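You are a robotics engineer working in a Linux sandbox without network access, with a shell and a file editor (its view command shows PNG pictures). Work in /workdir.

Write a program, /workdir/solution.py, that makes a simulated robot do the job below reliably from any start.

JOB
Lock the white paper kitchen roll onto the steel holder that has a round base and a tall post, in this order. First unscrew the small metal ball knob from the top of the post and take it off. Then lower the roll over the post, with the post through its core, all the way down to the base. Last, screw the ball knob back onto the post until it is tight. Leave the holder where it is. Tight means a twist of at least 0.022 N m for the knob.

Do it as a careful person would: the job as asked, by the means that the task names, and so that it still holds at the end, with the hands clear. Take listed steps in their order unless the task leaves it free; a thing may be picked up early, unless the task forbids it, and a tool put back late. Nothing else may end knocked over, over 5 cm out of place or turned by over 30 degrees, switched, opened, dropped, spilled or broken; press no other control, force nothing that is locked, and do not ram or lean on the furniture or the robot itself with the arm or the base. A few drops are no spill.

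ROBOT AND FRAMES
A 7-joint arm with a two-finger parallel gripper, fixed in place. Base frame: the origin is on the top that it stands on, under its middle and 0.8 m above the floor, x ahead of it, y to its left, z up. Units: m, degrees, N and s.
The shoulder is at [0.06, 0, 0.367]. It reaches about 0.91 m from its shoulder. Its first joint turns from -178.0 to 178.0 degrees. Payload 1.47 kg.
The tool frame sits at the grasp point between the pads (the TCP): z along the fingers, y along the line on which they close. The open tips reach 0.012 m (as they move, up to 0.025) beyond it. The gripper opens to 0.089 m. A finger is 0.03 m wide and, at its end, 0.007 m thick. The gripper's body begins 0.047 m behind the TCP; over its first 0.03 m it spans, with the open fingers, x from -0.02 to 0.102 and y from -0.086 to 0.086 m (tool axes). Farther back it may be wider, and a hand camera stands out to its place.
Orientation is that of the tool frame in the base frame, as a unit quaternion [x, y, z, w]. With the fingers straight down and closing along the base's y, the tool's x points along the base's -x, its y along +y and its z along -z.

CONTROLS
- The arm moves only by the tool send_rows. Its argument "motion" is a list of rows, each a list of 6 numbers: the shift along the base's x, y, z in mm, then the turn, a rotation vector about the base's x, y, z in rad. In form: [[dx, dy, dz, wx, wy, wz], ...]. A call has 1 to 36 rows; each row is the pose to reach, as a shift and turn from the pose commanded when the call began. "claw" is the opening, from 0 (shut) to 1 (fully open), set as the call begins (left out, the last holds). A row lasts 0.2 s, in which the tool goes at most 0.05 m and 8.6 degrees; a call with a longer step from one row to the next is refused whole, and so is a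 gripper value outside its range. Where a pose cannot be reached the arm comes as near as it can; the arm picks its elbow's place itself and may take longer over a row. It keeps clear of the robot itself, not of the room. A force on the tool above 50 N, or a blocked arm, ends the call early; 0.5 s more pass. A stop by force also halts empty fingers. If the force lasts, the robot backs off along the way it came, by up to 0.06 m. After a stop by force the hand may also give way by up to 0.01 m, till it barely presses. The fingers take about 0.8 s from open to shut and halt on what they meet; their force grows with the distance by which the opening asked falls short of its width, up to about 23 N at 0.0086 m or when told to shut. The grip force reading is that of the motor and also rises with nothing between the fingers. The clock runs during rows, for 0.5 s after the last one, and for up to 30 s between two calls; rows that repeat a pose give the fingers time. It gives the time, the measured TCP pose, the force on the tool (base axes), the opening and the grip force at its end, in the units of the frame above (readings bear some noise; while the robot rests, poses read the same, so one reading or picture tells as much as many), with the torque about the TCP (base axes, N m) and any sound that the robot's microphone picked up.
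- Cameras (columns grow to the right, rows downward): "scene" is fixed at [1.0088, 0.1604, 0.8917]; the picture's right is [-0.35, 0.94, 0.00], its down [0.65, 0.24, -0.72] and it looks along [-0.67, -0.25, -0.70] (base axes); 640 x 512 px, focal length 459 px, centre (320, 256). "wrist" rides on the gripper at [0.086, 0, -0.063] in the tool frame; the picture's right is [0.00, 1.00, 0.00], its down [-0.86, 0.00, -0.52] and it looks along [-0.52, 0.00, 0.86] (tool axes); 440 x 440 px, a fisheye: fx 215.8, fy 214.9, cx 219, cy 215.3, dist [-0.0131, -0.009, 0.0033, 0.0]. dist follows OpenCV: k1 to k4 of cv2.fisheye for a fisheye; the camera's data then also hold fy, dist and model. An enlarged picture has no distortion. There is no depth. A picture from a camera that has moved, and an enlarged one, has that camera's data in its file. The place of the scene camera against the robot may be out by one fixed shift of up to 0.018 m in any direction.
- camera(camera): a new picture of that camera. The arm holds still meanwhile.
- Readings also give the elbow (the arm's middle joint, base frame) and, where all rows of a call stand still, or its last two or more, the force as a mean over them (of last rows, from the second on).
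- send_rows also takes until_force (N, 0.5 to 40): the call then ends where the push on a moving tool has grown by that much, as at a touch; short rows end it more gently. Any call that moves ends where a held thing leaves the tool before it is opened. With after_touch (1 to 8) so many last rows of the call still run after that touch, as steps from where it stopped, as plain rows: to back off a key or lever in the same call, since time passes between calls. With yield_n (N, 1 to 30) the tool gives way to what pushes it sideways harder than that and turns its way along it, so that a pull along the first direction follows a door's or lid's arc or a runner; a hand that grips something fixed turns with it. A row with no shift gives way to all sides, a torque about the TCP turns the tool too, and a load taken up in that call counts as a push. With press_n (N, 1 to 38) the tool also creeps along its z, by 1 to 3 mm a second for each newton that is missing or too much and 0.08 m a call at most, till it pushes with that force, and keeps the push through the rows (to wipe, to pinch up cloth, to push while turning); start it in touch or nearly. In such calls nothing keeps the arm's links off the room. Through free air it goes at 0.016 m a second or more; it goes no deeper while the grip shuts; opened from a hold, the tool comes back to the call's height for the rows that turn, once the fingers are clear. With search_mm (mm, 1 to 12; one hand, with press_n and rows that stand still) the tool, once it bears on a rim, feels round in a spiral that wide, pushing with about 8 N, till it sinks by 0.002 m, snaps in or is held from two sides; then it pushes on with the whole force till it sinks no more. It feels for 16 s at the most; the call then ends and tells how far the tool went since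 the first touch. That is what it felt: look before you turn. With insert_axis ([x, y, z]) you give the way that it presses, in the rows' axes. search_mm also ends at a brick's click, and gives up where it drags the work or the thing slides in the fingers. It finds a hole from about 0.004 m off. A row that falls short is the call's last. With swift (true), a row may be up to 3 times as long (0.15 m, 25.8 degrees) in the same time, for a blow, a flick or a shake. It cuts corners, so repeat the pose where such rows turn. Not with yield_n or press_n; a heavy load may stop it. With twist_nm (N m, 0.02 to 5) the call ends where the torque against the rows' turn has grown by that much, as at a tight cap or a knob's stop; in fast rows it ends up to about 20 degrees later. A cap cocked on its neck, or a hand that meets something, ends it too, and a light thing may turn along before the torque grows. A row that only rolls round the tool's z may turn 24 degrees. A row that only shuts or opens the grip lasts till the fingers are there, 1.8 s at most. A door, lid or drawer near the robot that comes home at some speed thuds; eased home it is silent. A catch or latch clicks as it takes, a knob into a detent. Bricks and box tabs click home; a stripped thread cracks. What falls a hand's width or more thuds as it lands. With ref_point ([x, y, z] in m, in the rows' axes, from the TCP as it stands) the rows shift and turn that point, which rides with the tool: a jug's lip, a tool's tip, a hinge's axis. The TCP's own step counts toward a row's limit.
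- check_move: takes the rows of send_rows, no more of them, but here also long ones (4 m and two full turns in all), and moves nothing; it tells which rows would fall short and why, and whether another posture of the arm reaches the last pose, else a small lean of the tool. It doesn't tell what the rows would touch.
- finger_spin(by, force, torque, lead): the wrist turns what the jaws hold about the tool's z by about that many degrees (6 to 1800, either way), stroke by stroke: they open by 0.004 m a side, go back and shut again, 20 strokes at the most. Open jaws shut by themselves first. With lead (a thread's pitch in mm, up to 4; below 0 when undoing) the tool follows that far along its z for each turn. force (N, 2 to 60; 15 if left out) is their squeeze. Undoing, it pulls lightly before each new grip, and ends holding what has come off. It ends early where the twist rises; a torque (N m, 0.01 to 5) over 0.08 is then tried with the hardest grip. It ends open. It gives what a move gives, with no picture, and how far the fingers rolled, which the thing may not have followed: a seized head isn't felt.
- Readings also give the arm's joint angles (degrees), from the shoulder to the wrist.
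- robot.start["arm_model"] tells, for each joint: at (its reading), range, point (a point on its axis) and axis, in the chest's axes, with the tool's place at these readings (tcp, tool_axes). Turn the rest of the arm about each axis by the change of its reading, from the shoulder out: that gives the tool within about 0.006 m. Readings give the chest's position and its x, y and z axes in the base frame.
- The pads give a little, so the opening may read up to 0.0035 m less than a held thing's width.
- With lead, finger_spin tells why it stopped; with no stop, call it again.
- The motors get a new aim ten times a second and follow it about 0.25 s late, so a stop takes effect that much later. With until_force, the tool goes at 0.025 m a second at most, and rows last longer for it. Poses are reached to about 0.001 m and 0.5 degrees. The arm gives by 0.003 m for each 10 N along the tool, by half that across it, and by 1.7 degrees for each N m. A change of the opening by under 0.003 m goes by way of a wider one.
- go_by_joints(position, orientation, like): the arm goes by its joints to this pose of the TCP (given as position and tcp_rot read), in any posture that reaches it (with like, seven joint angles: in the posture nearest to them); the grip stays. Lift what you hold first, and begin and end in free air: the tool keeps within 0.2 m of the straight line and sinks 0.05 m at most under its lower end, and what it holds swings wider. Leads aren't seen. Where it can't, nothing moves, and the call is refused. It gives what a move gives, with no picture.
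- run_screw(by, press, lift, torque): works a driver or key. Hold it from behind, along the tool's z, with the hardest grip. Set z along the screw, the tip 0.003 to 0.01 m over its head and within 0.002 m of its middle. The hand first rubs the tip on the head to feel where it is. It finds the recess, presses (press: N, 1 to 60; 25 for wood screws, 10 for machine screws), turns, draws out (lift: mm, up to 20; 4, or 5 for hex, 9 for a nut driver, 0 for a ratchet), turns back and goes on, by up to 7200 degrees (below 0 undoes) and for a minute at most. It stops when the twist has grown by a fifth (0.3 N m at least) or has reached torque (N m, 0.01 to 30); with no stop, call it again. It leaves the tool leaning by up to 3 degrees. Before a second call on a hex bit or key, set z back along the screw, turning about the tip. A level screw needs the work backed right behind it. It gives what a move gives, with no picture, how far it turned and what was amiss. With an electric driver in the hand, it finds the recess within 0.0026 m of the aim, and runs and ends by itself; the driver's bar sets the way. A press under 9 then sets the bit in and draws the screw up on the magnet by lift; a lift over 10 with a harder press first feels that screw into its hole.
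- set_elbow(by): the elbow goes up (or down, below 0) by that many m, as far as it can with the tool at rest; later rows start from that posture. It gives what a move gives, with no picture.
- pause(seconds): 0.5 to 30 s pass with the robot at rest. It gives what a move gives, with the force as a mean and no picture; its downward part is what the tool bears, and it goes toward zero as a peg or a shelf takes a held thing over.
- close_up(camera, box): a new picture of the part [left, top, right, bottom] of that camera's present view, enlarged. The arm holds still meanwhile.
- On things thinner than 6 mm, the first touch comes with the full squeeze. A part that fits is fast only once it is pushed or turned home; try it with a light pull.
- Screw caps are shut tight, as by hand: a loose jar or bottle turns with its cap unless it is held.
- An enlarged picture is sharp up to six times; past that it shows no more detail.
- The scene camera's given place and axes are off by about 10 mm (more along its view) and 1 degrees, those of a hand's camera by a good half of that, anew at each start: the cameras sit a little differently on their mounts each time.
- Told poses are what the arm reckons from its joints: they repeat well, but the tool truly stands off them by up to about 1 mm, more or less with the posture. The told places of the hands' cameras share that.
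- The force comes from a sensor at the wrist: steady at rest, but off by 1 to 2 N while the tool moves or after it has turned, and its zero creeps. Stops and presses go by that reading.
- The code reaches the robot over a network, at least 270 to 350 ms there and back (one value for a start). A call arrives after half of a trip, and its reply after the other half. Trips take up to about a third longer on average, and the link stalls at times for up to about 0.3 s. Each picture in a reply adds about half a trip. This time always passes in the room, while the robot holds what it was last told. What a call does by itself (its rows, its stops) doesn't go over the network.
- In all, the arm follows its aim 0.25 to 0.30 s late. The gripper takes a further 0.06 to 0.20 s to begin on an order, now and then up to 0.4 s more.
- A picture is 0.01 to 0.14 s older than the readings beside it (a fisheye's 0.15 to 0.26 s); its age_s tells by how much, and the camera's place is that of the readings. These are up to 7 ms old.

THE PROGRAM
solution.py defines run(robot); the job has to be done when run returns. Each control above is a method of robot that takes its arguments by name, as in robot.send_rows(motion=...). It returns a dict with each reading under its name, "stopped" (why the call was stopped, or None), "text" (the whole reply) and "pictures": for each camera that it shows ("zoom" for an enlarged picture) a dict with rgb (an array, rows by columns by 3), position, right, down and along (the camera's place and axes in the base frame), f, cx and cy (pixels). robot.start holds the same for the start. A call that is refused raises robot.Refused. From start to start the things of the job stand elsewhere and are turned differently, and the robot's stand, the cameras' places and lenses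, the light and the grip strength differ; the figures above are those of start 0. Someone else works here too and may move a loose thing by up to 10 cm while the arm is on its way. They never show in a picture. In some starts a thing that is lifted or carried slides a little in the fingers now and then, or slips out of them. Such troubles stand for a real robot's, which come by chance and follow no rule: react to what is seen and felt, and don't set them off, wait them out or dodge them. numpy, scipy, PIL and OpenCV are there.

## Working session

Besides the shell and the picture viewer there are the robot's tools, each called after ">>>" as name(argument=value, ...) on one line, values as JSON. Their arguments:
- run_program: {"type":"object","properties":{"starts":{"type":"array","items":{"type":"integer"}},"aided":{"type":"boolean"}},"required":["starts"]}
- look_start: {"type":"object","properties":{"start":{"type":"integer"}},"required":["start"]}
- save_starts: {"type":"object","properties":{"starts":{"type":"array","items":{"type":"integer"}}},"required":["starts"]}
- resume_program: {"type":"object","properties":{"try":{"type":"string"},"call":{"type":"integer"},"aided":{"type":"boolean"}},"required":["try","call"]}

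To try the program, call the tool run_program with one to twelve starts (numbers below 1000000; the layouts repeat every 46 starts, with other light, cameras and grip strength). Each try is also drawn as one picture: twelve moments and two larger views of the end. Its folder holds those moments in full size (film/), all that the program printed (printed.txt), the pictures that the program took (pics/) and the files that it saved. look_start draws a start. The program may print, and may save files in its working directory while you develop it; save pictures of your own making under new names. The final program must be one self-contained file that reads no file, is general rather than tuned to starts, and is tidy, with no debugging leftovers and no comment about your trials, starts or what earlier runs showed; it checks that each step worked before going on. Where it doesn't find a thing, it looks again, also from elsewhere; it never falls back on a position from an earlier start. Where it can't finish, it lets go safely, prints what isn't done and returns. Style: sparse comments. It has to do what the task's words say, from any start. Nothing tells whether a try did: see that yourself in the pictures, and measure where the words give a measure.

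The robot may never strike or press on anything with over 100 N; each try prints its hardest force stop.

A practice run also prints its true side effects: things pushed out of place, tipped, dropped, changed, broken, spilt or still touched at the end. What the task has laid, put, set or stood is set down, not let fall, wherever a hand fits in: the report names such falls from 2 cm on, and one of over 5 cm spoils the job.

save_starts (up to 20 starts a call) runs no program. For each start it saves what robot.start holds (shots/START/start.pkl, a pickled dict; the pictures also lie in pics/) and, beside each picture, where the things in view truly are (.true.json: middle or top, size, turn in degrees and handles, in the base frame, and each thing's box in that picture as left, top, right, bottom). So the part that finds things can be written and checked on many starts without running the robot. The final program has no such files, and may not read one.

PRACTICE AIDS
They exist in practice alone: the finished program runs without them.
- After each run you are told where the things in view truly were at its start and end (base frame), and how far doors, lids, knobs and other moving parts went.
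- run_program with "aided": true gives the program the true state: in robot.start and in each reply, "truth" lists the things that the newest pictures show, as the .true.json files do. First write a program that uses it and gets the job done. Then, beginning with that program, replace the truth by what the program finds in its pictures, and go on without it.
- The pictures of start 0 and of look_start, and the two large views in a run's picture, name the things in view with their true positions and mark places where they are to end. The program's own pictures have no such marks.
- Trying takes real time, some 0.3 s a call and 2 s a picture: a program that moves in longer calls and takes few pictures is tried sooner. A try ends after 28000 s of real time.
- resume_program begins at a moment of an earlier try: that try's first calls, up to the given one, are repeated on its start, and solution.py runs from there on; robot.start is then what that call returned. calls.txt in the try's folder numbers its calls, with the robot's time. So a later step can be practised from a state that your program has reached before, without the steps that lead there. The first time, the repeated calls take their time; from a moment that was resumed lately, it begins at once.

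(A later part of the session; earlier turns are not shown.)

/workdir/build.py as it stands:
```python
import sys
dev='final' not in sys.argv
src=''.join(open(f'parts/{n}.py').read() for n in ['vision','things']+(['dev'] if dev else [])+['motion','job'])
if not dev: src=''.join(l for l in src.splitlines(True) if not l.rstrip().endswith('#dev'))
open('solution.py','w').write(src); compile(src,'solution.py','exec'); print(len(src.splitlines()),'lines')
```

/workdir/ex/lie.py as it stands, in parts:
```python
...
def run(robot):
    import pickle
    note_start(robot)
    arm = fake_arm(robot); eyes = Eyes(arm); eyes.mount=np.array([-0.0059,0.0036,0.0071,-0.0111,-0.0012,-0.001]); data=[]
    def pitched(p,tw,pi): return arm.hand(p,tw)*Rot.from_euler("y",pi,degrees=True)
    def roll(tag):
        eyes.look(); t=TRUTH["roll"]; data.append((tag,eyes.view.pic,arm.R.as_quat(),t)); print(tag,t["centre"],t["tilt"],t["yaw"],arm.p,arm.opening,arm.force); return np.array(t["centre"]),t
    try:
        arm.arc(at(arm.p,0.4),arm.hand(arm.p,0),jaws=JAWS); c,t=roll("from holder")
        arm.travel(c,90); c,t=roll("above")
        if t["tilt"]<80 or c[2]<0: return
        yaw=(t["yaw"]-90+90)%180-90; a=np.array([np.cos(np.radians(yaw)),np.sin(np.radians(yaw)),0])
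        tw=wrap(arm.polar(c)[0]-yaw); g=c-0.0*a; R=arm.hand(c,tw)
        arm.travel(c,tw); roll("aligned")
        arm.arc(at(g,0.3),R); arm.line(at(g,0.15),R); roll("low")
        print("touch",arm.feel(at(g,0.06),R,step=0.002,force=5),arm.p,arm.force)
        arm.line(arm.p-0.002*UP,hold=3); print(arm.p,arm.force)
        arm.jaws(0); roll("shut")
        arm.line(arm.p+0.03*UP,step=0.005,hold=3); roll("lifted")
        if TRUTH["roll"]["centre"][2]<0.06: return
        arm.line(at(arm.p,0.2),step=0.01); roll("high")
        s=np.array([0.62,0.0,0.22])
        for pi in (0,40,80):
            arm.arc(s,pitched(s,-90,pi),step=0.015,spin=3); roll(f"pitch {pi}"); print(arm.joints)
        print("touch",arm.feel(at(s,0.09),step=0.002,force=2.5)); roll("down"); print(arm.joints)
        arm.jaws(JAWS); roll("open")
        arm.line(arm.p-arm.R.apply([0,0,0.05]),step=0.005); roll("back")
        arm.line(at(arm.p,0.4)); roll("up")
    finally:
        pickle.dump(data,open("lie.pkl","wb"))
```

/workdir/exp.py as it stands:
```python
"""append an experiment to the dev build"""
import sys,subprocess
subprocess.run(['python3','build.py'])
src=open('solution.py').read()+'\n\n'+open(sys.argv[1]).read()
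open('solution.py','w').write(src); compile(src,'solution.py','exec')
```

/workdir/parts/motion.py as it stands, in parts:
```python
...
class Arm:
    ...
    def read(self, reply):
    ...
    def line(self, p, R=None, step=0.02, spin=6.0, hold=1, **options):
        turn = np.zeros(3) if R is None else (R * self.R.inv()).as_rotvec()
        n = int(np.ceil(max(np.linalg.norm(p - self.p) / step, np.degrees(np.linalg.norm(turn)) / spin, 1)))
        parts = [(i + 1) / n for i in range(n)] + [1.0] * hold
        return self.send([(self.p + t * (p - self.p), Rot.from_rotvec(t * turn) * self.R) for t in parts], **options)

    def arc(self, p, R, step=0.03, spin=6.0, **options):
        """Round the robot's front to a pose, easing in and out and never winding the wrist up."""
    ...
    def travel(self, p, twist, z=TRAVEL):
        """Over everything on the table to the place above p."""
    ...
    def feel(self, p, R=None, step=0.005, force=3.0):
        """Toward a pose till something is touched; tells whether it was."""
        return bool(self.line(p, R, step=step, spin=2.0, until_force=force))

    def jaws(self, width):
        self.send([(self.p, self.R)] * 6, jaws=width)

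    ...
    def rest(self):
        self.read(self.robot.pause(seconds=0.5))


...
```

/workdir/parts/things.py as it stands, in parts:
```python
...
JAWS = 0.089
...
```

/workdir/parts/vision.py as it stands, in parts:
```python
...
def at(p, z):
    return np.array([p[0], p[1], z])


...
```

```bash
cd /workdir && cat parts/job.py
```

```text
class Job:
    def __init__(self, robot):
        self.robot = robot
        self.arm = Arm(robot)
        self.eyes = Eyes(self.arm)
        self.views = []
        self.post = self.roll = self.knob = None
        self.turns = 0.0

    # Finding things

    def hints(self, shape, last):
        """Places worth a look: where it last was, what the scene camera shows, then all round."""
        if last is not None:
            yield last, 0.16
        hub = at(self.arm.hub, 0)
        found = search(self.eyes.scene(), shape, hub, 0.92, 0.004, blur=1.2, keep=3, gap=0.1,
                       where=lambda p: abs(self.arm.polar(p)[0]) < 125 and apart(p, hub) > 0.12)
        note("scene", [(round(s, 2), f) for s, f in found])  #dev
        for score, foot in found:
            if score > 0.33:
                yield foot, 0.16
        bearings = sorted(range(-100, 101, 40), key=lambda b: abs(b - self.arm.polar(self.arm.p)[0]))
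        for bearing in bearings:
            for radius in (0.33, 0.68):
                yield self.arm.place(bearing, radius, 0), 0.3

    def find(self, shape, name, least, last=None):
        """Go above a standing thing and give its foot."""
        for hint, span in self.hints(shape, last):
            for _ in range(3):
                self.arm.travel(hint, self.grip_twist(hint))
                view = self.eyes.look()
                self.views.append(view)
                score, foot = self.eyes.pick_out(view, shape, at(hint, 0), span, depth=0.015)
                if score < 0.8 * least:
                    break
                if score > least and apart(foot, hint) < 0.08:
                    return at(foot, 0)
                hint, span = foot, 0.08
        raise Trouble(f"the {name} was not found")

    def grip_twist(self, p):
        return 0 if apart(p, self.arm.hub) < 0.27 else -90

    def calibrate(self):
        """See the post from three sides: that gives its place and how the hand's camera really sits."""
        arm, eyes = self.arm, self.eyes
        p = arm.above(self.post, HOVER)
        arm.arc(p, arm.hand(p, -90))
        sightings = []
        for turn in (0, 90, 90):
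            if turn:
                arm.roll(turn)
            self.views.append(eyes.look())
            score, foot = eyes.pick_out(eyes.view, HOLDER, self.post, 0.03, depth=0.015)
            if score < 0.4:
                return False
            foot, axis, _ = fit([eyes.view], HOLDER, foot, tilt=1)
            for shape, z, depth, doubt in ((KNOB, SEAT, 0.012, 0.0012), (BASE, 0.0, 0.02, 0.005)):
                score, seen, view = eyes.measure(shape, foot + z * axis, 0.006, depth)
                if score > 0.4:
                    sightings.append((view, seen + shape.middle * UP, z + shape.middle, doubt))
        if len(sightings) < 5:
            return False
        mount, post, worst = solve_mount(sightings, self.post)
        note("mount", mount, "post", post, "worst", worst, "err", truth_gap("stand", post))  #dev
        if worst > 4:
            return False
        eyes.mount, self.post = mount, post
        for view in self.views:
            view.aim(mount)
        return True

    def survey(self):
        self.arm.jaws(JAWS)
        for _ in range(3):
            self.post = self.find(HOLDER, "holder", 0.42, self.post)
            if self.calibrate():
                break
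        else:
            raise Trouble("the holder could not be measured")
        self.roll = self.find(ROLL, "roll", 0.55)
        bearing, radius = self.arm.polar(self.post)
        for more in (0.15, 0.3, -0.15, None):
            if self.parking()[0] > 0.025 or more is None:
                break
            self.arm.travel(self.arm.place(bearing, radius + more, 0), 90)
            self.views.append(self.eyes.look())
            self.arm.roll(-180)
            self.views.append(self.eyes.look())

    # Room for the hand at table height

    def hand_room(self, points, twist):
        """The gap that the hand and the wrist leave to the post and the roll when down at these points."""
        out = self.arm.outward(points)
        camera = points + 0.086 * Rot.from_euler("z", -twist, degrees=True).apply(out)
        gaps = []
        for thing in (self.post, self.roll):
            behind = np.clip(np.sum((points - thing) * out, -1, keepdims=True), 0, 0.14)
            gaps += [apart(points - behind * out, thing) - 0.07, apart(camera, thing) - 0.03]
        return np.min(gaps, 0) - ROLL_RADIUS

    def free_twist(self, p):
        return max((0, -45, 45, -90, 90), key=lambda twist: min(self.hand_room(p, twist), 0.04))

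    def parking(self, shun=()):
        """The best place to stand the knob on: (margin, place)."""
        points, room = bare_table(self.views)
        if not len(points):
            return -1.0, None
        radius = apart(points, self.arm.hub)
        hand = np.max([self.hand_room(points, twist) for twist in (0, -90, 90)], 0)
        margin = np.min([room - 0.04, hand, radius - 0.24, 0.68 - radius]
                        + [apart(points, p) - 0.04 for p in shun], 0)
        best = np.argmax(np.minimum(margin, 0.07) - 0.04 * apart(points, self.post))
        note("parking", margin[best], room[best], hand[best], points[best])  #dev
        return margin[best], points[best]

    # Taking the knob off

    def over_knob(self):
        """Hover over the knob on its post, and follow the holder if it has been moved."""
        arm, eyes = self.arm, self.eyes
        for _ in range(3):
            if apart(arm.p, self.post) > 0.02:
                arm.travel(self.post, 0)
            p = at(self.post, HOVER)
            arm.arc(p, arm.hand(p, 0), jaws=0.05)
            eyes.look()
            score, foot, view = eyes.measure(KNOB, at(self.post, SEAT), 0.008)
            if score > 0.45:
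                foot = at(slide(view, KNOB, foot, SEAT), 0)
                if apart(foot, self.post) > 0.0012:
                    self.post = foot
                return
            self.post = self.find(HOLDER, "holder", 0.42, self.post)
        raise Trouble("the knob was not seen on the post")

    def unscrew(self):
        arm = self.arm
        for _ in range(3):
            self.over_knob()
            R = arm.hand(self.post, 0)
            arm.settle(at(self.post, SEAT + KNOB_GRIP + 0.03), R)
            if not arm.feel(at(self.post, SEAT + KNOB_GRIP), R, step=0.004, force=4):
                arm.settle(at(self.post, SEAT + KNOB_GRIP), R)
                if arm.grip("knob", 0.026, 0.036):
                    break
            arm.release(0.05)
            arm.line(at(arm.p, HOVER))
        else:
            raise Trouble("the fingers did not get round the knob")
        arm.holding = None
        for force in (15, 15, 15, 25, 40):
            reply = self.robot.finger_spin(by=-1800, lead=-PITCH_MM, force=force)
            self.turns += abs(reply["fingers rolled"])
            if "come off" in arm.read(reply):
                break
        else:
            raise Trouble("the knob does not come off")
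        note("turns", self.turns)  #dev
        if not arm.grip("knob", 0.026, 0.036):
            raise Lost("the knob slipped out of the fingers")
        if arm.feel(arm.p + 0.012 * UP, step=0.002):
            raise Trouble("the knob is still caught on the post")

    def held_knob(self):
        """The knob's foot in the tool's axes."""
        arm = self.arm
        score, foot, _ = self.eyes.measure(KNOB, arm.p + arm.R.apply([0, 0, KNOB_GRIP + 0.003]), 0.008, 0.008)
        held = arm.R.inv().apply(foot - arm.p) * [1, 0, 1]
        note("held knob", arm.R.inv().apply(foot - arm.p), "true", truth_tool("knob", arm, -0.0125))  #dev
        return held if score > 0.35 else np.array([0, 0, KNOB_GRIP])

    def park(self):
        """Stand the knob on a bare part of the table."""
        arm, eyes = self.arm, self.eyes
        tried = []
        arm.line(at(arm.p, HOVER))
        for _ in range(5):
            margin, spot = self.parking(tried)
            if margin < 0:
                break
            p = at(spot, HOVER)
            arm.arc(p, arm.hand(p, self.free_twist(spot)))
            score, foot = eyes.pick_out(eyes.look(), ROLL, self.roll, 0.13)
            if score > 0.5:
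                self.roll = at(foot, 0)
            if self.hand_room(spot, arm.twist) < 0:
                continue
            tried.append(spot)
            arm.line(at(spot, 0.1), step=0.025)
            eyes.look()
            low = self.held_knob()[2]
            if not arm.feel(at(spot, low + 0.008), force=4):
                if arm.feel(at(spot, low - 0.005), step=0.001) and arm.p[2] < low + 0.004:
                    arm.line(arm.p + 0.0007 * UP)
                    arm.release(0.05)
                    self.knob = spot
                    arm.line(at(spot, HOVER), step=0.025)
                    return
            arm.line(at(spot, HOVER), step=0.025)
        raise Trouble("no bare place was found for the knob")

    def take_knob_off(self):
        try:
            self.unscrew()
            self.park()
        except Lost as lost:
            print(f"{lost}; looking for it")
            self.knob = at(self.arm.p, 0)
            self.arm.rise()

    # The roll

    def wall_grip(self, foot):
        """The pose that pinches the roll's wall, one finger in the core; the hand leans if it is far."""
        arm = self.arm
        upright = arm.hand(foot, self.grip_twist(foot))
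        for lean in range(46):
            sine = np.sin(np.radians(lean))
            p = at(foot, ROLL_HEIGHT) - upright.apply(WALL_GRIP + [0, 0.002 + 0.01 * sine, -0.02 * sine])
            R = arm.leaning(foot, lean) * upright
            if arm.reaches(p, R) and arm.reaches(p - R.apply([0, 0, 0.05]), R):
                return p, R
        raise Trouble("the roll is out of reach")

    def pick_roll(self):
        arm, eyes = self.arm, self.eyes
        for _ in range(4):
            self.roll = self.find(ROLL, "roll", 0.55, self.roll)
            p, R = self.wall_grip(self.roll)
            back = R.apply([0, 0, -0.05])
            arm.arc(p + back, R, jaws=0.066)
            score, foot = eyes.pick_out(eyes.look(), ROLL, self.roll, 0.02)
            if score < 0.5:
                continue
            foot = fit([eyes.view], ROLL, foot, shift=(0.01, 0.01, 0.001))[0]
            self.roll = at(foot, 0)
            note("roll err", truth_gap("roll", foot), foot)  #dev
            p, R = self.wall_grip(self.roll)
            arm.settle(p + back, R)
            if not arm.feel(p, R, force=4) and arm.grip("roll", 0.022, 0.04):
                arm.line(arm.p + 0.4 * back, step=0.005)
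                return
            arm.release(0.066)
            arm.line(p + back, R, step=0.01)
        raise Trouble("the roll could not be gripped")

    def roll_pose(self, foot, twist, held):
        """The pose that has the held roll's foot there, as upright as the arm's reach allows."""
        offset, axis = held
        R = self.arm.hand(foot, twist)
        upright = lean_to(UP, R.apply(axis)) * R
        for lean in np.arange(0, 50, 0.5):
            R = self.arm.leaning(foot, lean) * upright
            if self.arm.reaches(foot - R.apply(offset), R):
                break
        return foot - R.apply(offset), R

    def carry_roll(self, goal, held):
        """Bring the roll's foot to goal, high enough to clear the post before it gets near."""
        arm = self.arm
        start = arm.p + arm.R.apply(held[0])
        start[2] = max(start[2], 0.08)
        twist = self.grip_twist(self.roll) if arm.p[2] < TRAVEL else self.grip_twist(self.post)
        arm.arc(*self.roll_pose(start, twist, held), step=0.015, spin=2.5)
        a = np.r_[arm.polar(start), twist]
        d = np.r_[arm.polar(goal), self.grip_twist(self.post)] - a
        way = np.hypot(np.radians(d[0]) * max(a[1], a[1] + d[1]), d[1])
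        climb = goal[2] - start[2]
        ramp = np.clip(way - 0.11, 0, 0.25)
        steep = np.hypot(ramp, climb) + 1e-6
        length = steep + way - ramp
        poses = []
        for t in eased(max(length / 0.022, length / (way + 1e-3) * max(abs(d[0]), abs(d[0] - d[2])) / 6)):
            up = min(t * length / steep, 1)
            c = a + d * (up * ramp + max(t * length - steep, 0)) / (way + 1e-9)
            poses.append(self.roll_pose(arm.place(c[0], c[1], start[2] + up * climb), c[2], held))
        arm.send(poses)

    def held_roll(self, view, held):
        """The roll's foot and axis in the tool's axes. The grip presses it oval."""
        arm = self.arm
        view = view.squeezed(arm.p + arm.R.apply([0, -0.007, 0]), [1.02, 0.85, 1])
        fits = [fit([view], HELD_ROLL, arm.p + arm.R.apply(held[0] + [0, 0, slid]), arm.R.apply(held[1]),
                    shift=[0.005] * 3, tilt=2, reach=14) for slid in (0, 0.006, 0.012)]
        foot, axis, share = max(fits, key=lambda one: one[2])
        note("held roll", share, arm.R.inv().apply(foot - arm.p), arm.R.inv().apply(axis), "mid", arm.R.inv().apply(foot + 0.1125 * axis - arm.p), "true", truth_tool("roll", arm, 0))  #dev
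        return (arm.R.inv().apply(foot - arm.p), arm.R.inv().apply(axis)) if share > 0.4 else held

    def follow_holder(self):
        """Check the post's place by its base; tells whether the base was seen."""
        eyes = self.eyes
        score, foot = eyes.pick_out(eyes.view, BASE, self.post, 0.01)
        if score < 0.35:
            score, foot = eyes.pick_out(eyes.close_up(self.post, 0.2), BASE, self.post, 0.12)
        if score < 0.35:
            return False
        _, foot, view = eyes.measure(BASE, at(foot, 0), 0.006, 0.0)
        foot = slide(view, BASE, foot, 0)
        note("base off", foot - self.post)  #dev
        if apart(foot, self.post) > 0.004:
            self.post = foot
        return True

    def lower_roll(self):
        arm, eyes = self.arm, self.eyes
        held = (WALL_GRIP + ROLL_HEIGHT * UP, -UP)
        clear = STUD_TOP + 0.02
        self.carry_roll(at(self.post, clear), held)
        for nudge in ((0, 0), (0, 0), (1, 0), (-1, 0), (0, 1), (0, -1)):
            held = self.held_roll(eyes.look(), held)
            if not self.follow_holder():
                self.carry_roll(at(self.post, clear) - arm.R.apply([0.12, 0, 0]) * [1, 1, 0], held)
                eyes.look()
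                if not self.follow_holder():
                    raise Trouble("the holder is no longer to be seen")
            aim = self.post + arm.R.apply(np.r_[nudge, 0]) * [0.004, 0.004, 0]

            def down(top, bottom, step):
                heights = np.linspace(top, bottom, int(abs(top - bottom) / step) + 2)[1:]
                return [self.roll_pose(at(aim, z), self.grip_twist(self.post), held) for z in heights]

            arm.arc(*down(clear, STUD_TOP + 0.008, 1)[0], step=0.015, spin=3)
            if not arm.send(down(STUD_TOP + 0.008, SEAT - 0.015, 0.002), until_force=3):
                break
            note("blocked at entry")  #dev
            arm.line(*down(SEAT, clear, 1)[0], step=0.01)
        else:
            raise Trouble("the roll's core did not go over the post")
        arm.send(down(SEAT - 0.015, 0.10, 0.005), until_force=4)

        # Make way for the post beside the finger in the core, then go on till the roll or the hand meets the holder.
        aside = arm.R.apply([0, -1, 0]) * [1, 1, 0]
        aim = self.post + 0.0045 * aside
        arm.feel(*down(0.10, 0.085, 1)[0], force=4)
        arm.feel(*down(0.085, 0.04, 1)[0], force=4)
        arm.feel(*down(0.04, BASE_TOP - 0.004, 1)[0], step=0.0012)
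        left = (arm.p + arm.R.apply(held[0]))[2] - BASE_TOP
        note("left to fall", left)  #dev
        if left > 0.04:
            raise Trouble("the roll sticks on the post")
        arm.line(arm.p + 0.001 * UP)
        arm.holding = None
        arm.line(arm.p + 0.003 * aside, step=0.001, hold=4, jaws=arm.opening + 0.008)
        arm.line(at(arm.p, HOVER), step=0.008)

    def roll_is_on(self):
        """Whether the roll stands on the base with the post in its core."""
        arm, eyes = self.arm, self.eyes
        if apart(arm.p, self.post) > 0.06:
            arm.travel(self.post, self.grip_twist(self.post))
        p = at(self.post, HOVER)
        arm.line(p, arm.hand(p, arm.twist), jaws=JAWS)
        score, foot = eyes.pick_out(eyes.look(), ROLL, at(self.post, BASE_TOP), 0.02)
        foot = fit([eyes.view], ROLL, foot)[0]
        note("roll on?", score, foot - self.post)  #dev
        if score > 0.45 and apart(foot, self.post) < 0.016 and abs(foot[2] - BASE_TOP) < 0.006:
            self.roll = self.post
            return True
        return False

    def put_roll_on(self):
        for _ in range(4):
            try:
                self.pick_roll()
                self.lower_roll()
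            except Lost as lost:
                print(f"{lost}; looking for it")
                self.roll = at(self.arm.p, 0)
                self.arm.rise()
                if apart(self.roll, self.post) > 0.06:
                    continue
            if self.roll_is_on():
                return
        raise Trouble("the roll did not get onto the post")

    # Putting the knob back

    def find_knob(self):
        arm, eyes = self.arm, self.eyes
        for hint in [self.knob] + [self.knob + 0.2 * unit(np.array([x, y, 0.0])) for x, y in ((1, 0), (0, 1), (-1, 0), (0, -1))]:
            arm.travel(hint, self.free_twist(hint))
            eyes.look()
            score, foot = eyes.pick_out(eyes.close_up(hint, 0.16), KNOB, hint, 0.15)
            if score > 0.4:
                score, foot, view = eyes.measure(KNOB, foot, 0.004, 0.02)
                if score > 0.5:
                    return slide(view, KNOB, foot, 0)
        raise Trouble("the knob was not found")

    def pick_knob(self):
        arm, eyes = self.arm, self.eyes
        for _ in range(4):
            self.knob = self.find_knob()
            R = arm.hand(self.knob, self.free_twist(self.knob))
            arm.arc(at(self.knob, HOVER), R, jaws=0.05)
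            arm.line(at(self.knob, 0.075), R, step=0.025)
            eyes.look()
            score, foot, view = eyes.measure(KNOB, self.knob, 0.008)
            if score > 0.45:
                self.knob = slide(view, KNOB, foot, 0)
                note("knob err", truth_gap("knob", self.knob))  #dev
                arm.settle(at(self.knob, KNOB_GRIP + 0.025), R)
                if not arm.feel(at(self.knob, KNOB_GRIP), R, step=0.003, force=4):
                    arm.settle(at(self.knob, KNOB_GRIP), R)
                    if arm.grip("knob", 0.026, 0.036):
                        arm.line(at(arm.p, HOVER), step=0.02)
                        return
            arm.release(0.05)
            arm.line(at(arm.p, HOVER), step=0.025)
        raise Trouble("the knob could not be gripped")

    def find_stud(self):
        eyes = self.eyes
        score, foot, view = eyes.measure(STUD, self.post, 0.006, 0.003)
        if score > 0.4:
            note("stud off", slide(view, STUD, foot, 0) - self.post, truth_gap("stand", slide(view, STUD, foot, 0)))  #dev
            self.post = self.roll = slide(view, STUD, foot, 0)
            return True
        score, foot = eyes.pick_out(eyes.view, ROLL, at(self.post, BASE_TOP), 0.13)
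        if score > 0.45:
            self.post = self.roll = at(foot, 0)
        return False

    def seat_knob(self):
        """Set the knob on the stud and catch the thread."""
        arm, eyes = self.arm, self.eyes
        for nudge in ((0, 0), (0, 0), (1, 0), (-1, 0), (0, 1), (0, -1), (2, 0), (-2, 0)):
            p = at(self.post, HOVER)
            R = arm.hand(p, -45)
            arm.arc(p, R)
            eyes.look()
            if not self.find_stud():
                continue
            held = self.held_knob()
            aim = self.post - R.apply(held + 0.0015 * np.r_[nudge, 0])
            arm.settle(aim + (STUD_TOP + 0.006) * UP, R)
            touched = arm.feel(aim + (SEAT + 0.002) * UP, R, step=0.0008, force=2.5)
            note("seated at", touched, arm.p[2] - held[2], arm.force)  #dev
            if touched and arm.p[2] - held[2] < STUD_TOP - 0.0025:
                arm.holding = None
                arm.roll(90, self.post, spin=8)
                arm.release(0.042)
                arm.settle(at(self.post, STUD_TOP - 0.005 + KNOB_GRIP), arm.hand(self.post, arm.twist))
                return
            arm.line(at(arm.p, HOVER), step=0.01)
        raise Trouble("the knob did not go onto the post")

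    def tighten(self):
        """Spin the knob most of the way down, then turn slowly so that the holder is not dragged round."""
        arm = self.arm
        left = min(self.turns, 2400) - 550
        while left > 30:
            reply = self.robot.finger_spin(by=min(left, 1800), lead=PITCH_MM, torque=0.05)
            left -= max(abs(reply["fingers rolled"]), 30)
            if arm.read(reply):
                break
        for _ in range(14):
            arm.roll(-60 - arm.twist, jaws=0.042)
            arm.settle(at(self.post, SEAT + KNOB_GRIP + 0.0008), arm.hand(self.post, -60))
            if not arm.grip("knob", 0.026, 0.036):
                raise Lost("the knob is no longer on the post")
            arm.holding = None
            slack = arm.torque[2]
            for _ in range(4):
                if arm.twist > 55 or not arm.roll(65 - arm.twist, spin=3.6, twist_nm=0.07):
                    break
                arm.rest()
                note("twist", arm.torque[2] - slack)  #dev
                if arm.torque[2] - slack > 0.05:
                    arm.release(0.05)
                    return
            arm.release(0.042)
        raise Trouble("the knob does not get tight")

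    def knob_is_home(self):
        arm, eyes = self.arm, self.eyes
        arm.line(at(arm.p, HOVER), step=0.01)
        eyes.look()
        score, foot, view = eyes.measure(KNOB, at(self.post, SEAT), 0.008)
        note("knob home?", score, foot - at(self.post, SEAT))  #dev
        return score > 0.4 and abs(foot[2] - SEAT) < 0.004

    def put_knob_on(self):
        for _ in range(4):
            try:
                self.pick_knob()
                self.seat_knob()
                self.tighten()
            except Lost as lost:
                print(f"{lost}; looking for it")
                self.knob = at(self.arm.p, 0)
                self.arm.rise()
                continue
            if not self.knob_is_home():
                raise Trouble("the knob is tight, but not seen all the way down")
            return
        raise Trouble("the knob keeps slipping out of the fingers")

    def let_go(self):
        """Set down what is still held, and take the hand away."""
        arm = self.arm
        thing = arm.holding
        if thing == "roll":
            held = (WALL_GRIP + ROLL_HEIGHT * UP, -UP)
            arm.line(*self.roll_pose(at(arm.p + arm.R.apply(held[0]), STUD_TOP + 0.02), arm.twist, held), step=0.01)
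            self.carry_roll(at(self.roll, STUD_TOP + 0.02), held)
            arm.feel(*self.wall_grip(self.roll))
        elif thing == "knob":
            spot = self.parking()[1] if self.knob is None else self.knob
            if spot is not None:
                arm.travel(spot, self.free_twist(spot))
                arm.feel(at(spot, KNOB_GRIP - 0.003))
        if arm.opening < 0.045:
            arm.release(0.045)
        arm.rise()


def run(robot):
    note_start(robot)  #dev
    job = Job(robot)
    steps = [(job.survey, "finding the holder and the roll"),
             (job.take_knob_off, "taking the knob off"),
             (job.put_roll_on, "lowering the roll over the post"),
             (job.put_knob_on, "screwing the knob back on tight")]
    for done, (step, _) in enumerate(steps):
        try:
            note("STEP", _)  #dev
            step()
        except (Trouble, robot.Refused) as why:
            note_trace()  #dev
            print(f"Not done: {'; '.join(name for _, name in steps[done:])} ({why}).")
            break
    else:
        print("Done: the roll is on the holder and the knob is tight.")
    try:
        job.let_go()
    except (Trouble, robot.Refused) as why:
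        print(f"The hand could not be taken clear ({why}).")
```

>>> resume_program(try="013_start8", call=59, aided=true)

```text
start 8: the program crashed; ended at 316 s after 14 calls; force stops 0; side effects: roll stand roll is still touched; picture: runs/017_start8/film.png
truly, at the start (base frame, m): kitchen roll stand middle [0.445, 0.049, 0.138], turned 171.0 degrees; kitchen roll middle [0.661, -0.024, 0.113], turned 60.0 degrees; knob middle [0.445, 0.049, 0.275], turned 171.0 degrees
truly, at the end (base frame, m): kitchen roll stand middle [0.443, 0.046, 0.138], turned 170.0 degrees; kitchen roll middle [0.71, 0.044, 0.048], turned 94.0 degrees; bun top middle [0.613, 0.291, 0.031]; slotted turner middle [0.923, 0.222, 0.02], turned 0.0 degrees; lettuce leaf middle [0.5, 0.288, 0.025], its own corners [[0.467, 0.245, 0.024], [0.52, 0.24, 0.022], [0.546, 0.325, 0.037], [0.461, 0.318, 0.03]], 100% lying open; lettuce leaf middle [0.496, 0.287, 0.021], its own corners [[0.445, 0.262, 0.019], [0.529, 0.236, 0.021], [0.524, 0.328, 0.027], [0.449, 0.326, 0.023]], 100% lying open; knob middle [0.339, -0.052, 0.013], turned -28.0 degrees; tomato slice middle [0.394, 0.26, 0.022]; bun top middle [0.595, 0.419, 0.03]; bamboo board middle [0.43, 0.326, 0.01], turned 5.0 degrees
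from holder [0.709, 0.038, 0.05] 90 94.0 [0.4434 0.0405 0.399 ] 0.0884 [ 0.  -0.2  0.1]
above [0.709, 0.038, 0.05] 90 94.0 [0.7052 0.0375 0.3997] 0.0884 [-0.3 -0.1  0.2]
aligned [0.709, 0.038, 0.05] 90 94.0 [0.7049 0.0375 0.3994] 0.0884 [ 0.1 -0.2 -0.1]
low [0.709, 0.038, 0.05] 90 94.0 [0.7099 0.0385 0.1498] 0.0884 [ 0.3 -0.3  0.4]
touch True [0.7099 0.0377 0.0818] [-0.5  0.1  0.4]
[0.7101 0.0378 0.0807] [-0.56 -0.06  2.42]
shut [0.71, 0.04, 0.049] 90 94.0 [0.7105 0.0371 0.085 ] 0.0768 [-1.18 -0.59  6.62]
Traceback (most recent call last):
  File "solution.py", line 1141, in run
    arm.line(arm.p+0.03*UP,step=0.005,hold=3); roll("lifted")
    ~~~~~~~~^^^^^^^^^^^^^^^^^^^^^^^^^^^^^^^^^
  File "solution.py", line 442, in line
    return self.send([(self.p + t * (p - self.p), Rot.from_rotvec(t * turn) * self.R) for t in parts], **options)
           ~~~~~~~~~^^^^^^^^^^^^^^^^^^^^^^^^^^^^^^^^^^^^^^^^^^^^^^^^^^^^^^^^^^^^^^^^^^^^^^^^^^^^^^^^^^^^^^^^^^^^^
  File "solution.py", line 430, in send
    raise Trouble(f"the arm was {stopped}")
<run_path>.Trouble: the arm was stopped in row 9: the held thing left the tool; the commanded pose is now the measured one
```

```bash
cd /workdir && ls runs/017_start8 runs/017_start8/pics && tail -n 20 runs/017_start8/log.txt | cut -c1-250
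```

```text
runs/017_start8:
calls.txt
film
film.png
lie.pkl
log.txt
pics
printed.txt
solution.py

runs/017_start8/pics:
076_wrist.json
076_wrist.png
078_wrist.json
078_wrist.png
081_wrist.json
081_wrist.png
084_wrist.json
084_wrist.png
089_wrist.json
089_wrist.png
  . 282.5 [0.4431, 0.0401, 0.5249] J [0, -15, 5, 100, 1, 95, -91] F [-0.3, -0.3, 0.4] T 0.0 op 0.0 stopped in row 18: the held thing left the tool; the command   [('stand', [0.443, 0.046, 0.138], 0, 170.0), ('roll', [0.709, 0.038, 0.05], 90, 94.0)]
  . 287.1 [0.4434, 0.0405, 0.399] J [-11, -19, 14, 123, 5, 75, -4] F [0.0, -0.2, 0.1] T 0.01 op 0.0884    
  . 290.6 [0.7052, 0.0375, 0.3997] J [4, 41, -2, 46, 2, 93, 89] F [-0.3, -0.1, 0.2] T 0.01 op 0.0884    
  . 293.9 [0.7049, 0.0375, 0.3994] J [4, 41, -1, 47, 1, 92, -1] F [0.1, -0.2, -0.1] T 0.01 op 0.0884    
  . 296.6 [0.7081, 0.038, 0.3006] J [4, 38, -1, 67, 1, 75, -1] F [0.1, 0.0, 0.2] T 0.01 op 0.0884    
  . 299.3 [0.7099, 0.0385, 0.1498] J [4, 47, -1, 78, 1, 55, -1] F [0.3, -0.3, 0.4] T 0.0 op 0.0884    
  . 308.1 [0.7099, 0.0377, 0.0818] J [4, 54, 0, 78, 1, 48, -1] F [-0.5, 0.1, 0.4] T 0.0 op 0.0884 stopped in row 36: the force on the tool changed by as much    [('stand', [0.443, 0.046, 0.138], 0, 170.0), ('roll', [0.709, 0.038, 0.049], 90, 94.0), (
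  . 309.8 [0.7101, 0.0378, 0.0807] J [4, 54, -1, 78, 1, 48, -1] F [-0.56, -0.06, 2.42] T 0.01 op 0.0888    
  . 312.3 [0.7105, 0.0371, 0.085] J [4, 53, -1, 78, 0, 48, -1] F [-1.18, -0.59, 6.62] T 0.0 op 0.0768    
  . 315.8 [0.7112, 0.0388, 0.1194] J [4, 50, 0, 78, 1, 52, -1] F [-1.66, 0.8, 6.69] T -0.01 op 0.0 stopped in row 9: the held thing left the tool; the commande   [('stand', [0.443, 0.046, 0.138], 0, 170.0), ('roll', [0.71, 0.044, 0.048], 90, 94.0), (
```

View /workdir/runs/017_start8/film.png

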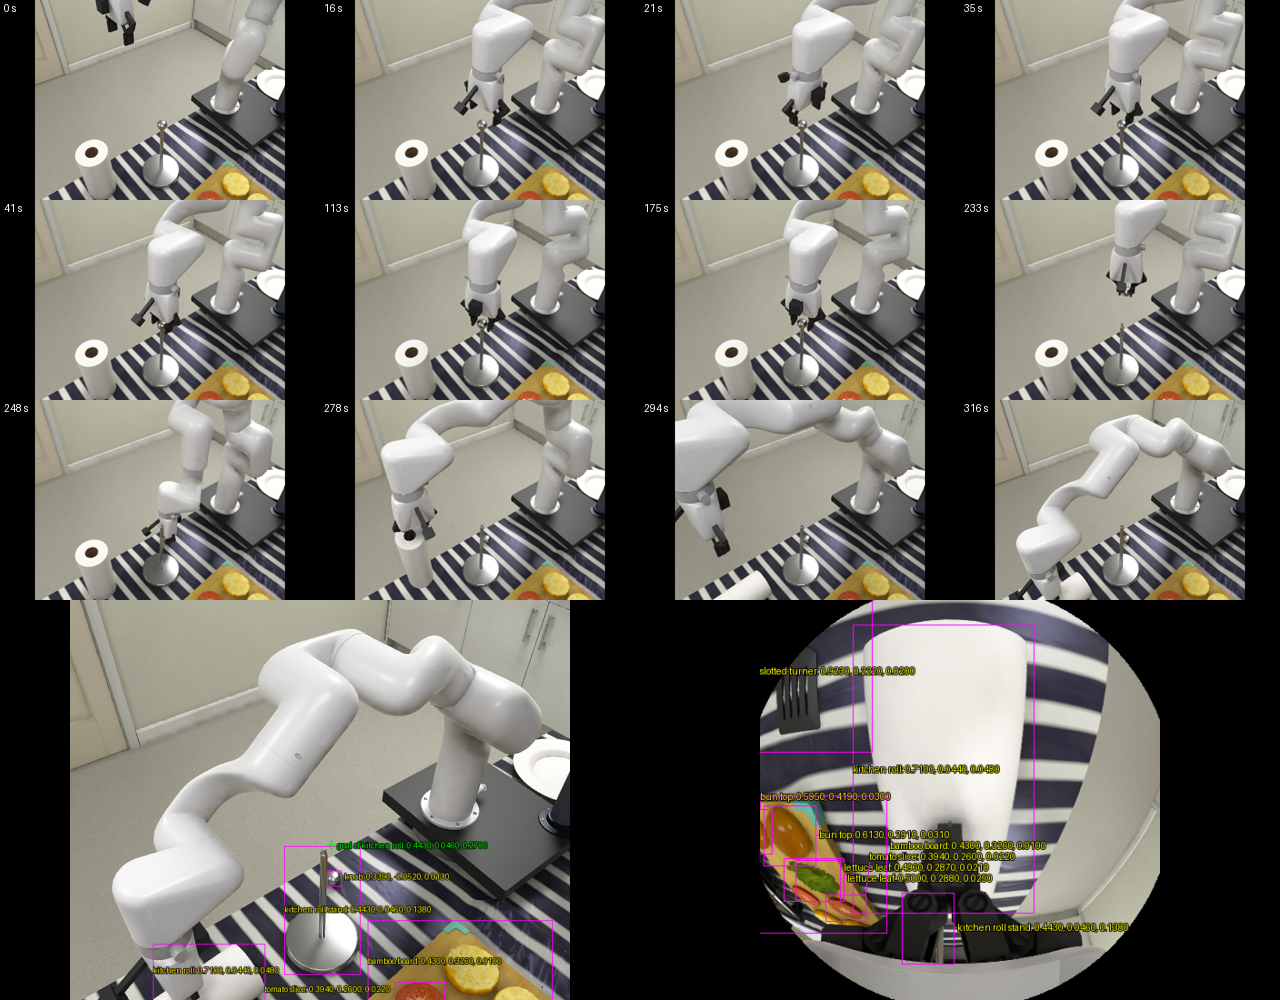

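```bash
cd /workdir && cp runs/017_start8/lie.pkl lie1.pkl && python3 - <<'E'
s=open('ex/lie.py').read()
old=s[s.index('        print("touch",arm.feel(at(g,0.06)'):s.index('        arm.jaws(0); roll("shut")')]
new='''        print("touch",arm.feel(at(g,0.06),R,step=0.004,force=5),arm.p,arm.force)
        for z in (0.076,0.072,0.068,0.064,0.06,0.055,0.05):
            hit=arm.feel(at(g,z),R,step=0.002,force=25); arm.rest(); print(z,hit,arm.p,arm.force,arm.opening)
            if arm.force[2]>32: break
'''
open('ex/lie.py','w').write(s.replace(old,new))
E
python3 exp.py ex/lie.py
```

```text
1117 lines
```

>>> resume_program(try="013_start8", call=59, aided=true)

```text
start 8: the program ran to its end; ended at 292 s after 4 calls; force stops 0; side effects: roll stand roll was dropped, not set down; picture: runs/018_start8/film.png
truly, at the start (base frame, m): kitchen roll stand middle [0.445, 0.049, 0.138], turned 171.0 degrees; kitchen roll middle [0.661, -0.024, 0.113], turned 60.0 degrees; knob middle [0.445, 0.049, 0.275], turned 171.0 degrees
truly, at the end (base frame, m): kitchen roll stand middle [0.443, 0.046, 0.138], turned 170.0 degrees; kitchen roll middle [0.451, 0.057, 0.125], turned 44.0 degrees; knob middle [0.339, -0.052, 0.013], turned -28.0 degrees; tomato slice middle [0.394, 0.26, 0.022]; lettuce leaf middle [0.5, 0.288, 0.025], its own corners [[0.467, 0.245, 0.024], [0.52, 0.24, 0.022], [0.546, 0.325, 0.037], [0.461, 0.318, 0.03]], 100% lying open; lettuce leaf middle [0.496, 0.287, 0.021], its own corners [[0.445, 0.262, 0.019], [0.529, 0.236, 0.021], [0.524, 0.328, 0.027], [0.449, 0.326, 0.023]], 100% lying open
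from holder [0.451, 0.057, 0.125] 0 44.0 [0.4135 0.0453 0.4004] 0.0888 [ 0.4 -0.2  0. ]
above [0.451, 0.057, 0.125] 0 44.0 [0.4513 0.057  0.3999] 0.0888 [0.1 0.1 0. ]
```

```bash
cd /workdir && tail -n 12 runs/018_start8/calls.txt | cut -c1-200; echo; sed -n 52,62p runs/013_start8/calls.txt | cut -c1-200; head -n 5 runs/018_start8/log.txt | cut -c1-250
```

```text
52 265.0 s send_rows
53 266.3 s send_rows
54 267.6 s send_rows
55 270.8 s send_rows
56 273.5 s send_rows
57 275.5 s send_rows
58 278.0 s send_rows
59 282.9 s send_rows
60 287.6 s send_rows
61 287.9 s camera
62 291.0 s go_by_joints
63 291.3 s camera

52 265.0 s send_rows
53 266.3 s send_rows
54 267.6 s send_rows
55 270.8 s send_rows
56 273.5 s send_rows
57 275.5 s send_rows
58 278.0 s send_rows
59 282.5 s send_rows
60 285.5 s send_rows
61 285.8 s camera
62 288.2 s send_rows
  . 282.9 [0.4133, 0.0446, 0.5231] J [-2, -20, 7, 105, 3, 96, -93] F [-0.1, -0.2, -1.3] T 0.0 op 0.03    
  . 287.6 [0.4135, 0.0453, 0.4004] J [-16, -25, 19, 128, 8, 77, -8] F [0.4, -0.2, 0.0] T 0.0 op 0.0888    
  . 291.0 [0.4513, 0.057, 0.3999] J [-16, -18, 21, 122, 6, 75, 84] F [0.1, 0.1, 0.0] T 0.0 op 0.0888    
```

View /workdir/runs/018_start8/film.png

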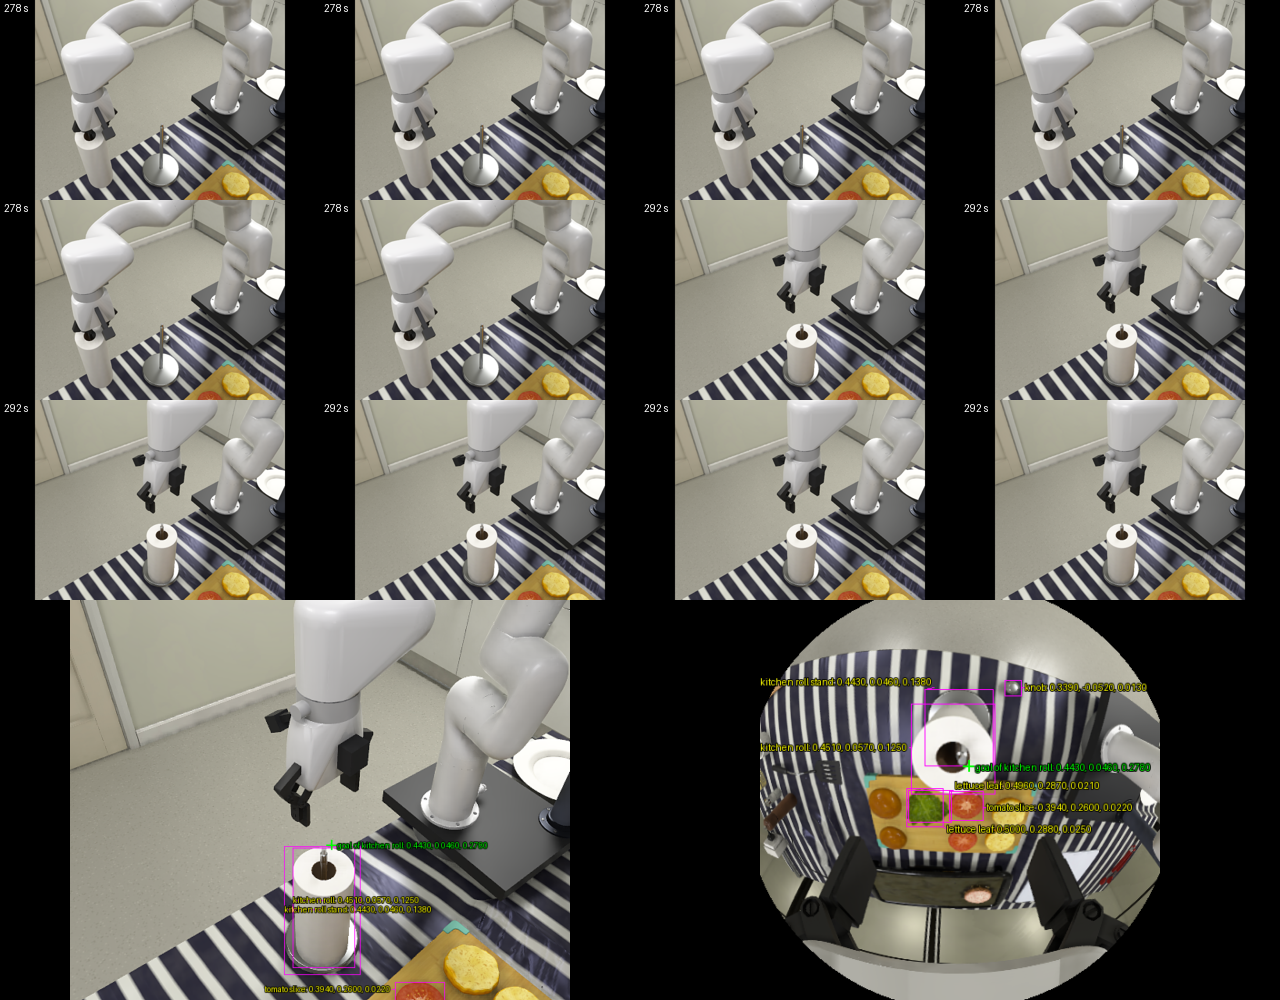

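```bash
cd /workdir && python3 - <<'E'
s=open('ex/lie.py').read()
old=s[s.index('        arm.arc(at(arm.p,0.4)'):s.index('        arm.travel(c,90)')]
new='''        c,t=roll("start") if False else (np.array([0.661,-0.024,0.11]),0)
        q=c-[0.085,0.01,0]; arm.travel(q,0); arm.jaws(0); arm.line(at(q,0.2),step=0.02)
        arm.line(at(q+[0.11,0.015,0],0.2),step=0.01); arm.line(at(arm.p,0.33),jaws=JAWS); c,t=roll("pushed")
'''
open('ex/lie.py','w').write(s.replace(old,new))
E
python3 exp.py ex/lie.py
```

```text
1117 lines
```

>>> run_program(starts=[8], aided=true)

```text
start 8: the program crashed; ended at 27 s after 12 calls; force stops 0; side effects: none; picture: runs/019_start8/film.png
truly, at the start (base frame, m): kitchen roll stand middle [0.445, 0.049, 0.138], turned 171.0 degrees; kitchen roll middle [0.661, -0.024, 0.113], turned 60.0 degrees; knob middle [0.445, 0.049, 0.275], turned 171.0 degrees
truly, at the end (base frame, m): kitchen roll stand middle [0.445, 0.049, 0.138], turned 171.0 degrees; kitchen roll middle [0.824, -0.023, 0.051], turned 90.0 degrees; knob middle [0.445, 0.049, 0.275], turned 171.0 degrees
pushed [0.824, -0.023, 0.051] 90 90.0 [ 0.6858 -0.019   0.3303] 0.0888 [ 0.6  0.6 -0.6]
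above [0.824, -0.023, 0.051] 90 90.0 [ 0.7059 -0.0194  0.3996] 0.0888 [ 0.3  0.1 -0.3]
aligned [0.824, -0.023, 0.051] 90 90.0 [ 0.7054 -0.0188  0.4007] 0.0888 [ 0.   0.  -0.8]
Traceback (most recent call last):
  File "solution.py", line 1139, in run
    arm.arc(at(g,0.3),R); arm.line(at(g,0.15),R); roll("low")
    ~~~~~~~^^^^^^^^^^^^^
  File "solution.py", line 456, in arc
    return self.send(poses, **options)
           ~~~~~~~~~^^^^^^^^^^^^^^^^^^
  File "solution.py", line 434, in send
    raise Trouble("the arm did not get where it was sent")
<run_path>.Trouble: the arm did not get where it was sent
```

```bash
cd /workdir && cat tab.py | head -20; python3 tab.py 2>/dev/null | cut -c1-170 | head -40
```

```text
import pickle,json,glob,numpy as np
from PIL import Image
ids=sorted(int(p.split('/')[1]) for p in glob.glob('shots/*'))
import os
ids=[i for i in ids if os.path.exists(f'shots/{i}/start.pkl')]
for i in ids:
    s=pickle.load(open(f'shots/{i}/start.pkl','rb'))
    th={}
    for c in ('wrist','scene'):
        for t in json.load(open(f'shots/{i}/pics/000_{c}.true.json'))['things']: th[t['name']]=t
    sc=s['pictures']['scene']
    print(i,'tcp',s['position'],s['tcp_rot'],'cam',sc['position'],sc['f'])
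    for n,t in th.items(): print('     ',n,t['centre'],t['size'],t['foot_top_z'],t['yaw'], t['tilt'])
for k in range(0,len(ids),9):
    im=Image.new('RGB',(640*3,512*3))
    for j,i in enumerate(ids[k:k+9]):
        s=pickle.load(open(f'shots/{i}/start.pkl','rb'))
        im.paste(Image.fromarray(s['pictures']['scene']['rgb']),(640*(j%3),512*(j//3)))
    im.save(f'pics/m{k//9}.png')
0 tcp [0.2556, -0.2694, 0.5326] [0.0, 1.0, 0.0, 0.0] cam [1.0088 0.1604 0.8917] 458.8
      kitchen roll stand [0.302, -0.07, 0.138] [0.148, 0.148, 0.275] [0.0, 0.275] -73.0 0
      kitchen roll [0.739, -0.04, 0.113] [0.099, 0.099, 0.225] [0.0, 0.225] 85.0 0
      knob [0.302, -0.07, 0.275] [0.031, 0.033, 0.025] [0.263, 0.288] -73.0 0
1 tcp [0.3484, -0.3045, 0.5596] [0.001, 1.0, 0.0, 0.0] cam [0.8447 0.3211 0.8562] 462.7
      kitchen roll stand [0.416, -0.01, 0.138] [0.148, 0.148, 0.275] [0.0, 0.275] 139.0 0
      kitchen roll [0.643, 0.051, 0.113] [0.099, 0.099, 0.225] [0.0, 0.225] 43.0 0
      knob [0.416, -0.01, 0.275] [0.031, 0.033, 0.025] [0.263, 0.288] 139.0 0
2 tcp [0.3128, -0.069, 0.5082] [0.0, 1.0, 0.0, -0.001] cam [0.6905 0.3799 0.9541] 666.5
      kitchen roll stand [0.294, -0.013, 0.138] [0.148, 0.148, 0.275] [0.0, 0.275] -112.0 0
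      kitchen roll [0.641, -0.096, 0.113] [0.099, 0.099, 0.225] [0.0, 0.225] -179.0 0
      knob [0.294, -0.013, 0.275] [0.031, 0.033, 0.025] [0.263, 0.288] -112.0 0
3 tcp [0.3855, 0.2563, 0.5799] [0.0, 1.0, 0.0, 0.0] cam [ 0.8981 -0.2715  0.9684] 611.1
      kitchen roll stand [0.461, 0.041, 0.138] [0.148, 0.148, 0.275] [0.0, 0.275] 31.0 0
      kitchen roll [0.792, 0.086, 0.113] [0.099, 0.099, 0.225] [0.0, 0.225] 127.0 0
      knob [0.461, 0.041, 0.275] [0.031, 0.033, 0.025] [0.263, 0.288] 31.0 0
4 tcp [0.3108, -0.0769, 0.5474] [0.0, 1.0, 0.0, 0.0] cam [ 0.5887 -0.9187  0.8945] 703.4
      kitchen roll stand [0.231, -0.045, 0.138] [0.148, 0.148, 0.275] [0.0, 0.275] -121.0 0
      kitchen roll [0.426, 0.015, 0.113] [0.099, 0.099, 0.225] [0.0, 0.225] -141.0 0
      knob [0.231, -0.045, 0.275] [0.031, 0.033, 0.025] [0.263, 0.288] -121.0 0
5 tcp [0.393, -0.1758, 0.5823] [0.0, 1.0, 0.0, 0.0] cam [1.1046 0.4221 0.7685] 499.3
      kitchen roll stand [0.326, -0.042, 0.138] [0.148, 0.148, 0.275] [0.0, 0.275] 9.0 0
      kitchen roll [0.83, 0.033, 0.113] [0.099, 0.099, 0.225] [0.0, 0.225] 31.0 0
      knob [0.326, -0.042, 0.275] [0.031, 0.033, 0.025] [0.263, 0.288] 9.0 0
6 tcp [0.0633, -0.424, 0.5318] [0.0, 1.0, -0.001, 0.0] cam [-0.7389 -0.2975  1.1015] 703.4
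      kitchen roll stand [0.149, -0.18, 0.138] [0.148, 0.148, 0.275] [0.0, 0.275] 63.0 0
      kitchen roll [0.47, -0.444, 0.113] [0.099, 0.099, 0.225] [0.0, 0.225] -126.0 0
      knob [0.149, -0.18, 0.275] [0.031, 0.033, 0.025] [0.263, 0.288] 63.0 0
7 tcp [0.3725, -0.2488, 0.5912] [0.001, 1.0, 0.0, 0.0] cam [ 0.0901 -0.6569  0.9059] 703.4
      kitchen roll stand [0.251, 0.032, 0.138] [0.148, 0.148, 0.275] [0.0, 0.275] 71.0 0
      kitchen roll [0.742, 0.027, 0.113] [0.099, 0.099, 0.225] [0.0, 0.225] 134.0 0
      knob [0.251, 0.032, 0.275] [0.031, 0.033, 0.025] [0.263, 0.288] 71.0 0
8 tcp [0.4452, -0.1688, 0.4944] [0.001, 1.0, 0.0, 0.0] cam [0.758  0.4362 0.8778] 641.7
      kitchen roll stand [0.445, 0.049, 0.138] [0.148, 0.148, 0.275] [0.0, 0.275] 171.0 0
      kitchen roll [0.661, -0.024, 0.113] [0.099, 0.099, 0.225] [0.0, 0.225] 60.0 0
      knob [0.445, 0.049, 0.275] [0.031, 0.033, 0.025] [0.263, 0.288] 171.0 0
9 tcp [0.3758, -0.0773, 0.5151] [0.0, 1.0, -0.001, 0.0] cam [ 0.5963 -0.6576  0.7608] 654.4
      kitchen roll stand [0.445, 0.016, 0.138] [0.148, 0.148, 0.275] [0.0, 0.275] -73.0 0
      kitchen roll [0.778, 0.067, 0.113] [0.099, 0.099, 0.225] [0.0, 0.225] -142.0 0
      knob [0.445, 0.016, 0.275] [0.031, 0.033, 0.025] [0.263, 0.288] -73.0 0
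```

```bash
cd /workdir && sed -i 's/np.array(\[0.661,-0.024,0.11\])/np.array([0.426,0.015,0.11])/; s/s=np.array(\[0.62,0.0,0.22\])/s=np.array([0.56,0.0,0.22])/' ex/lie.py && python3 exp.py ex/lie.py
```

```text
1117 lines
```

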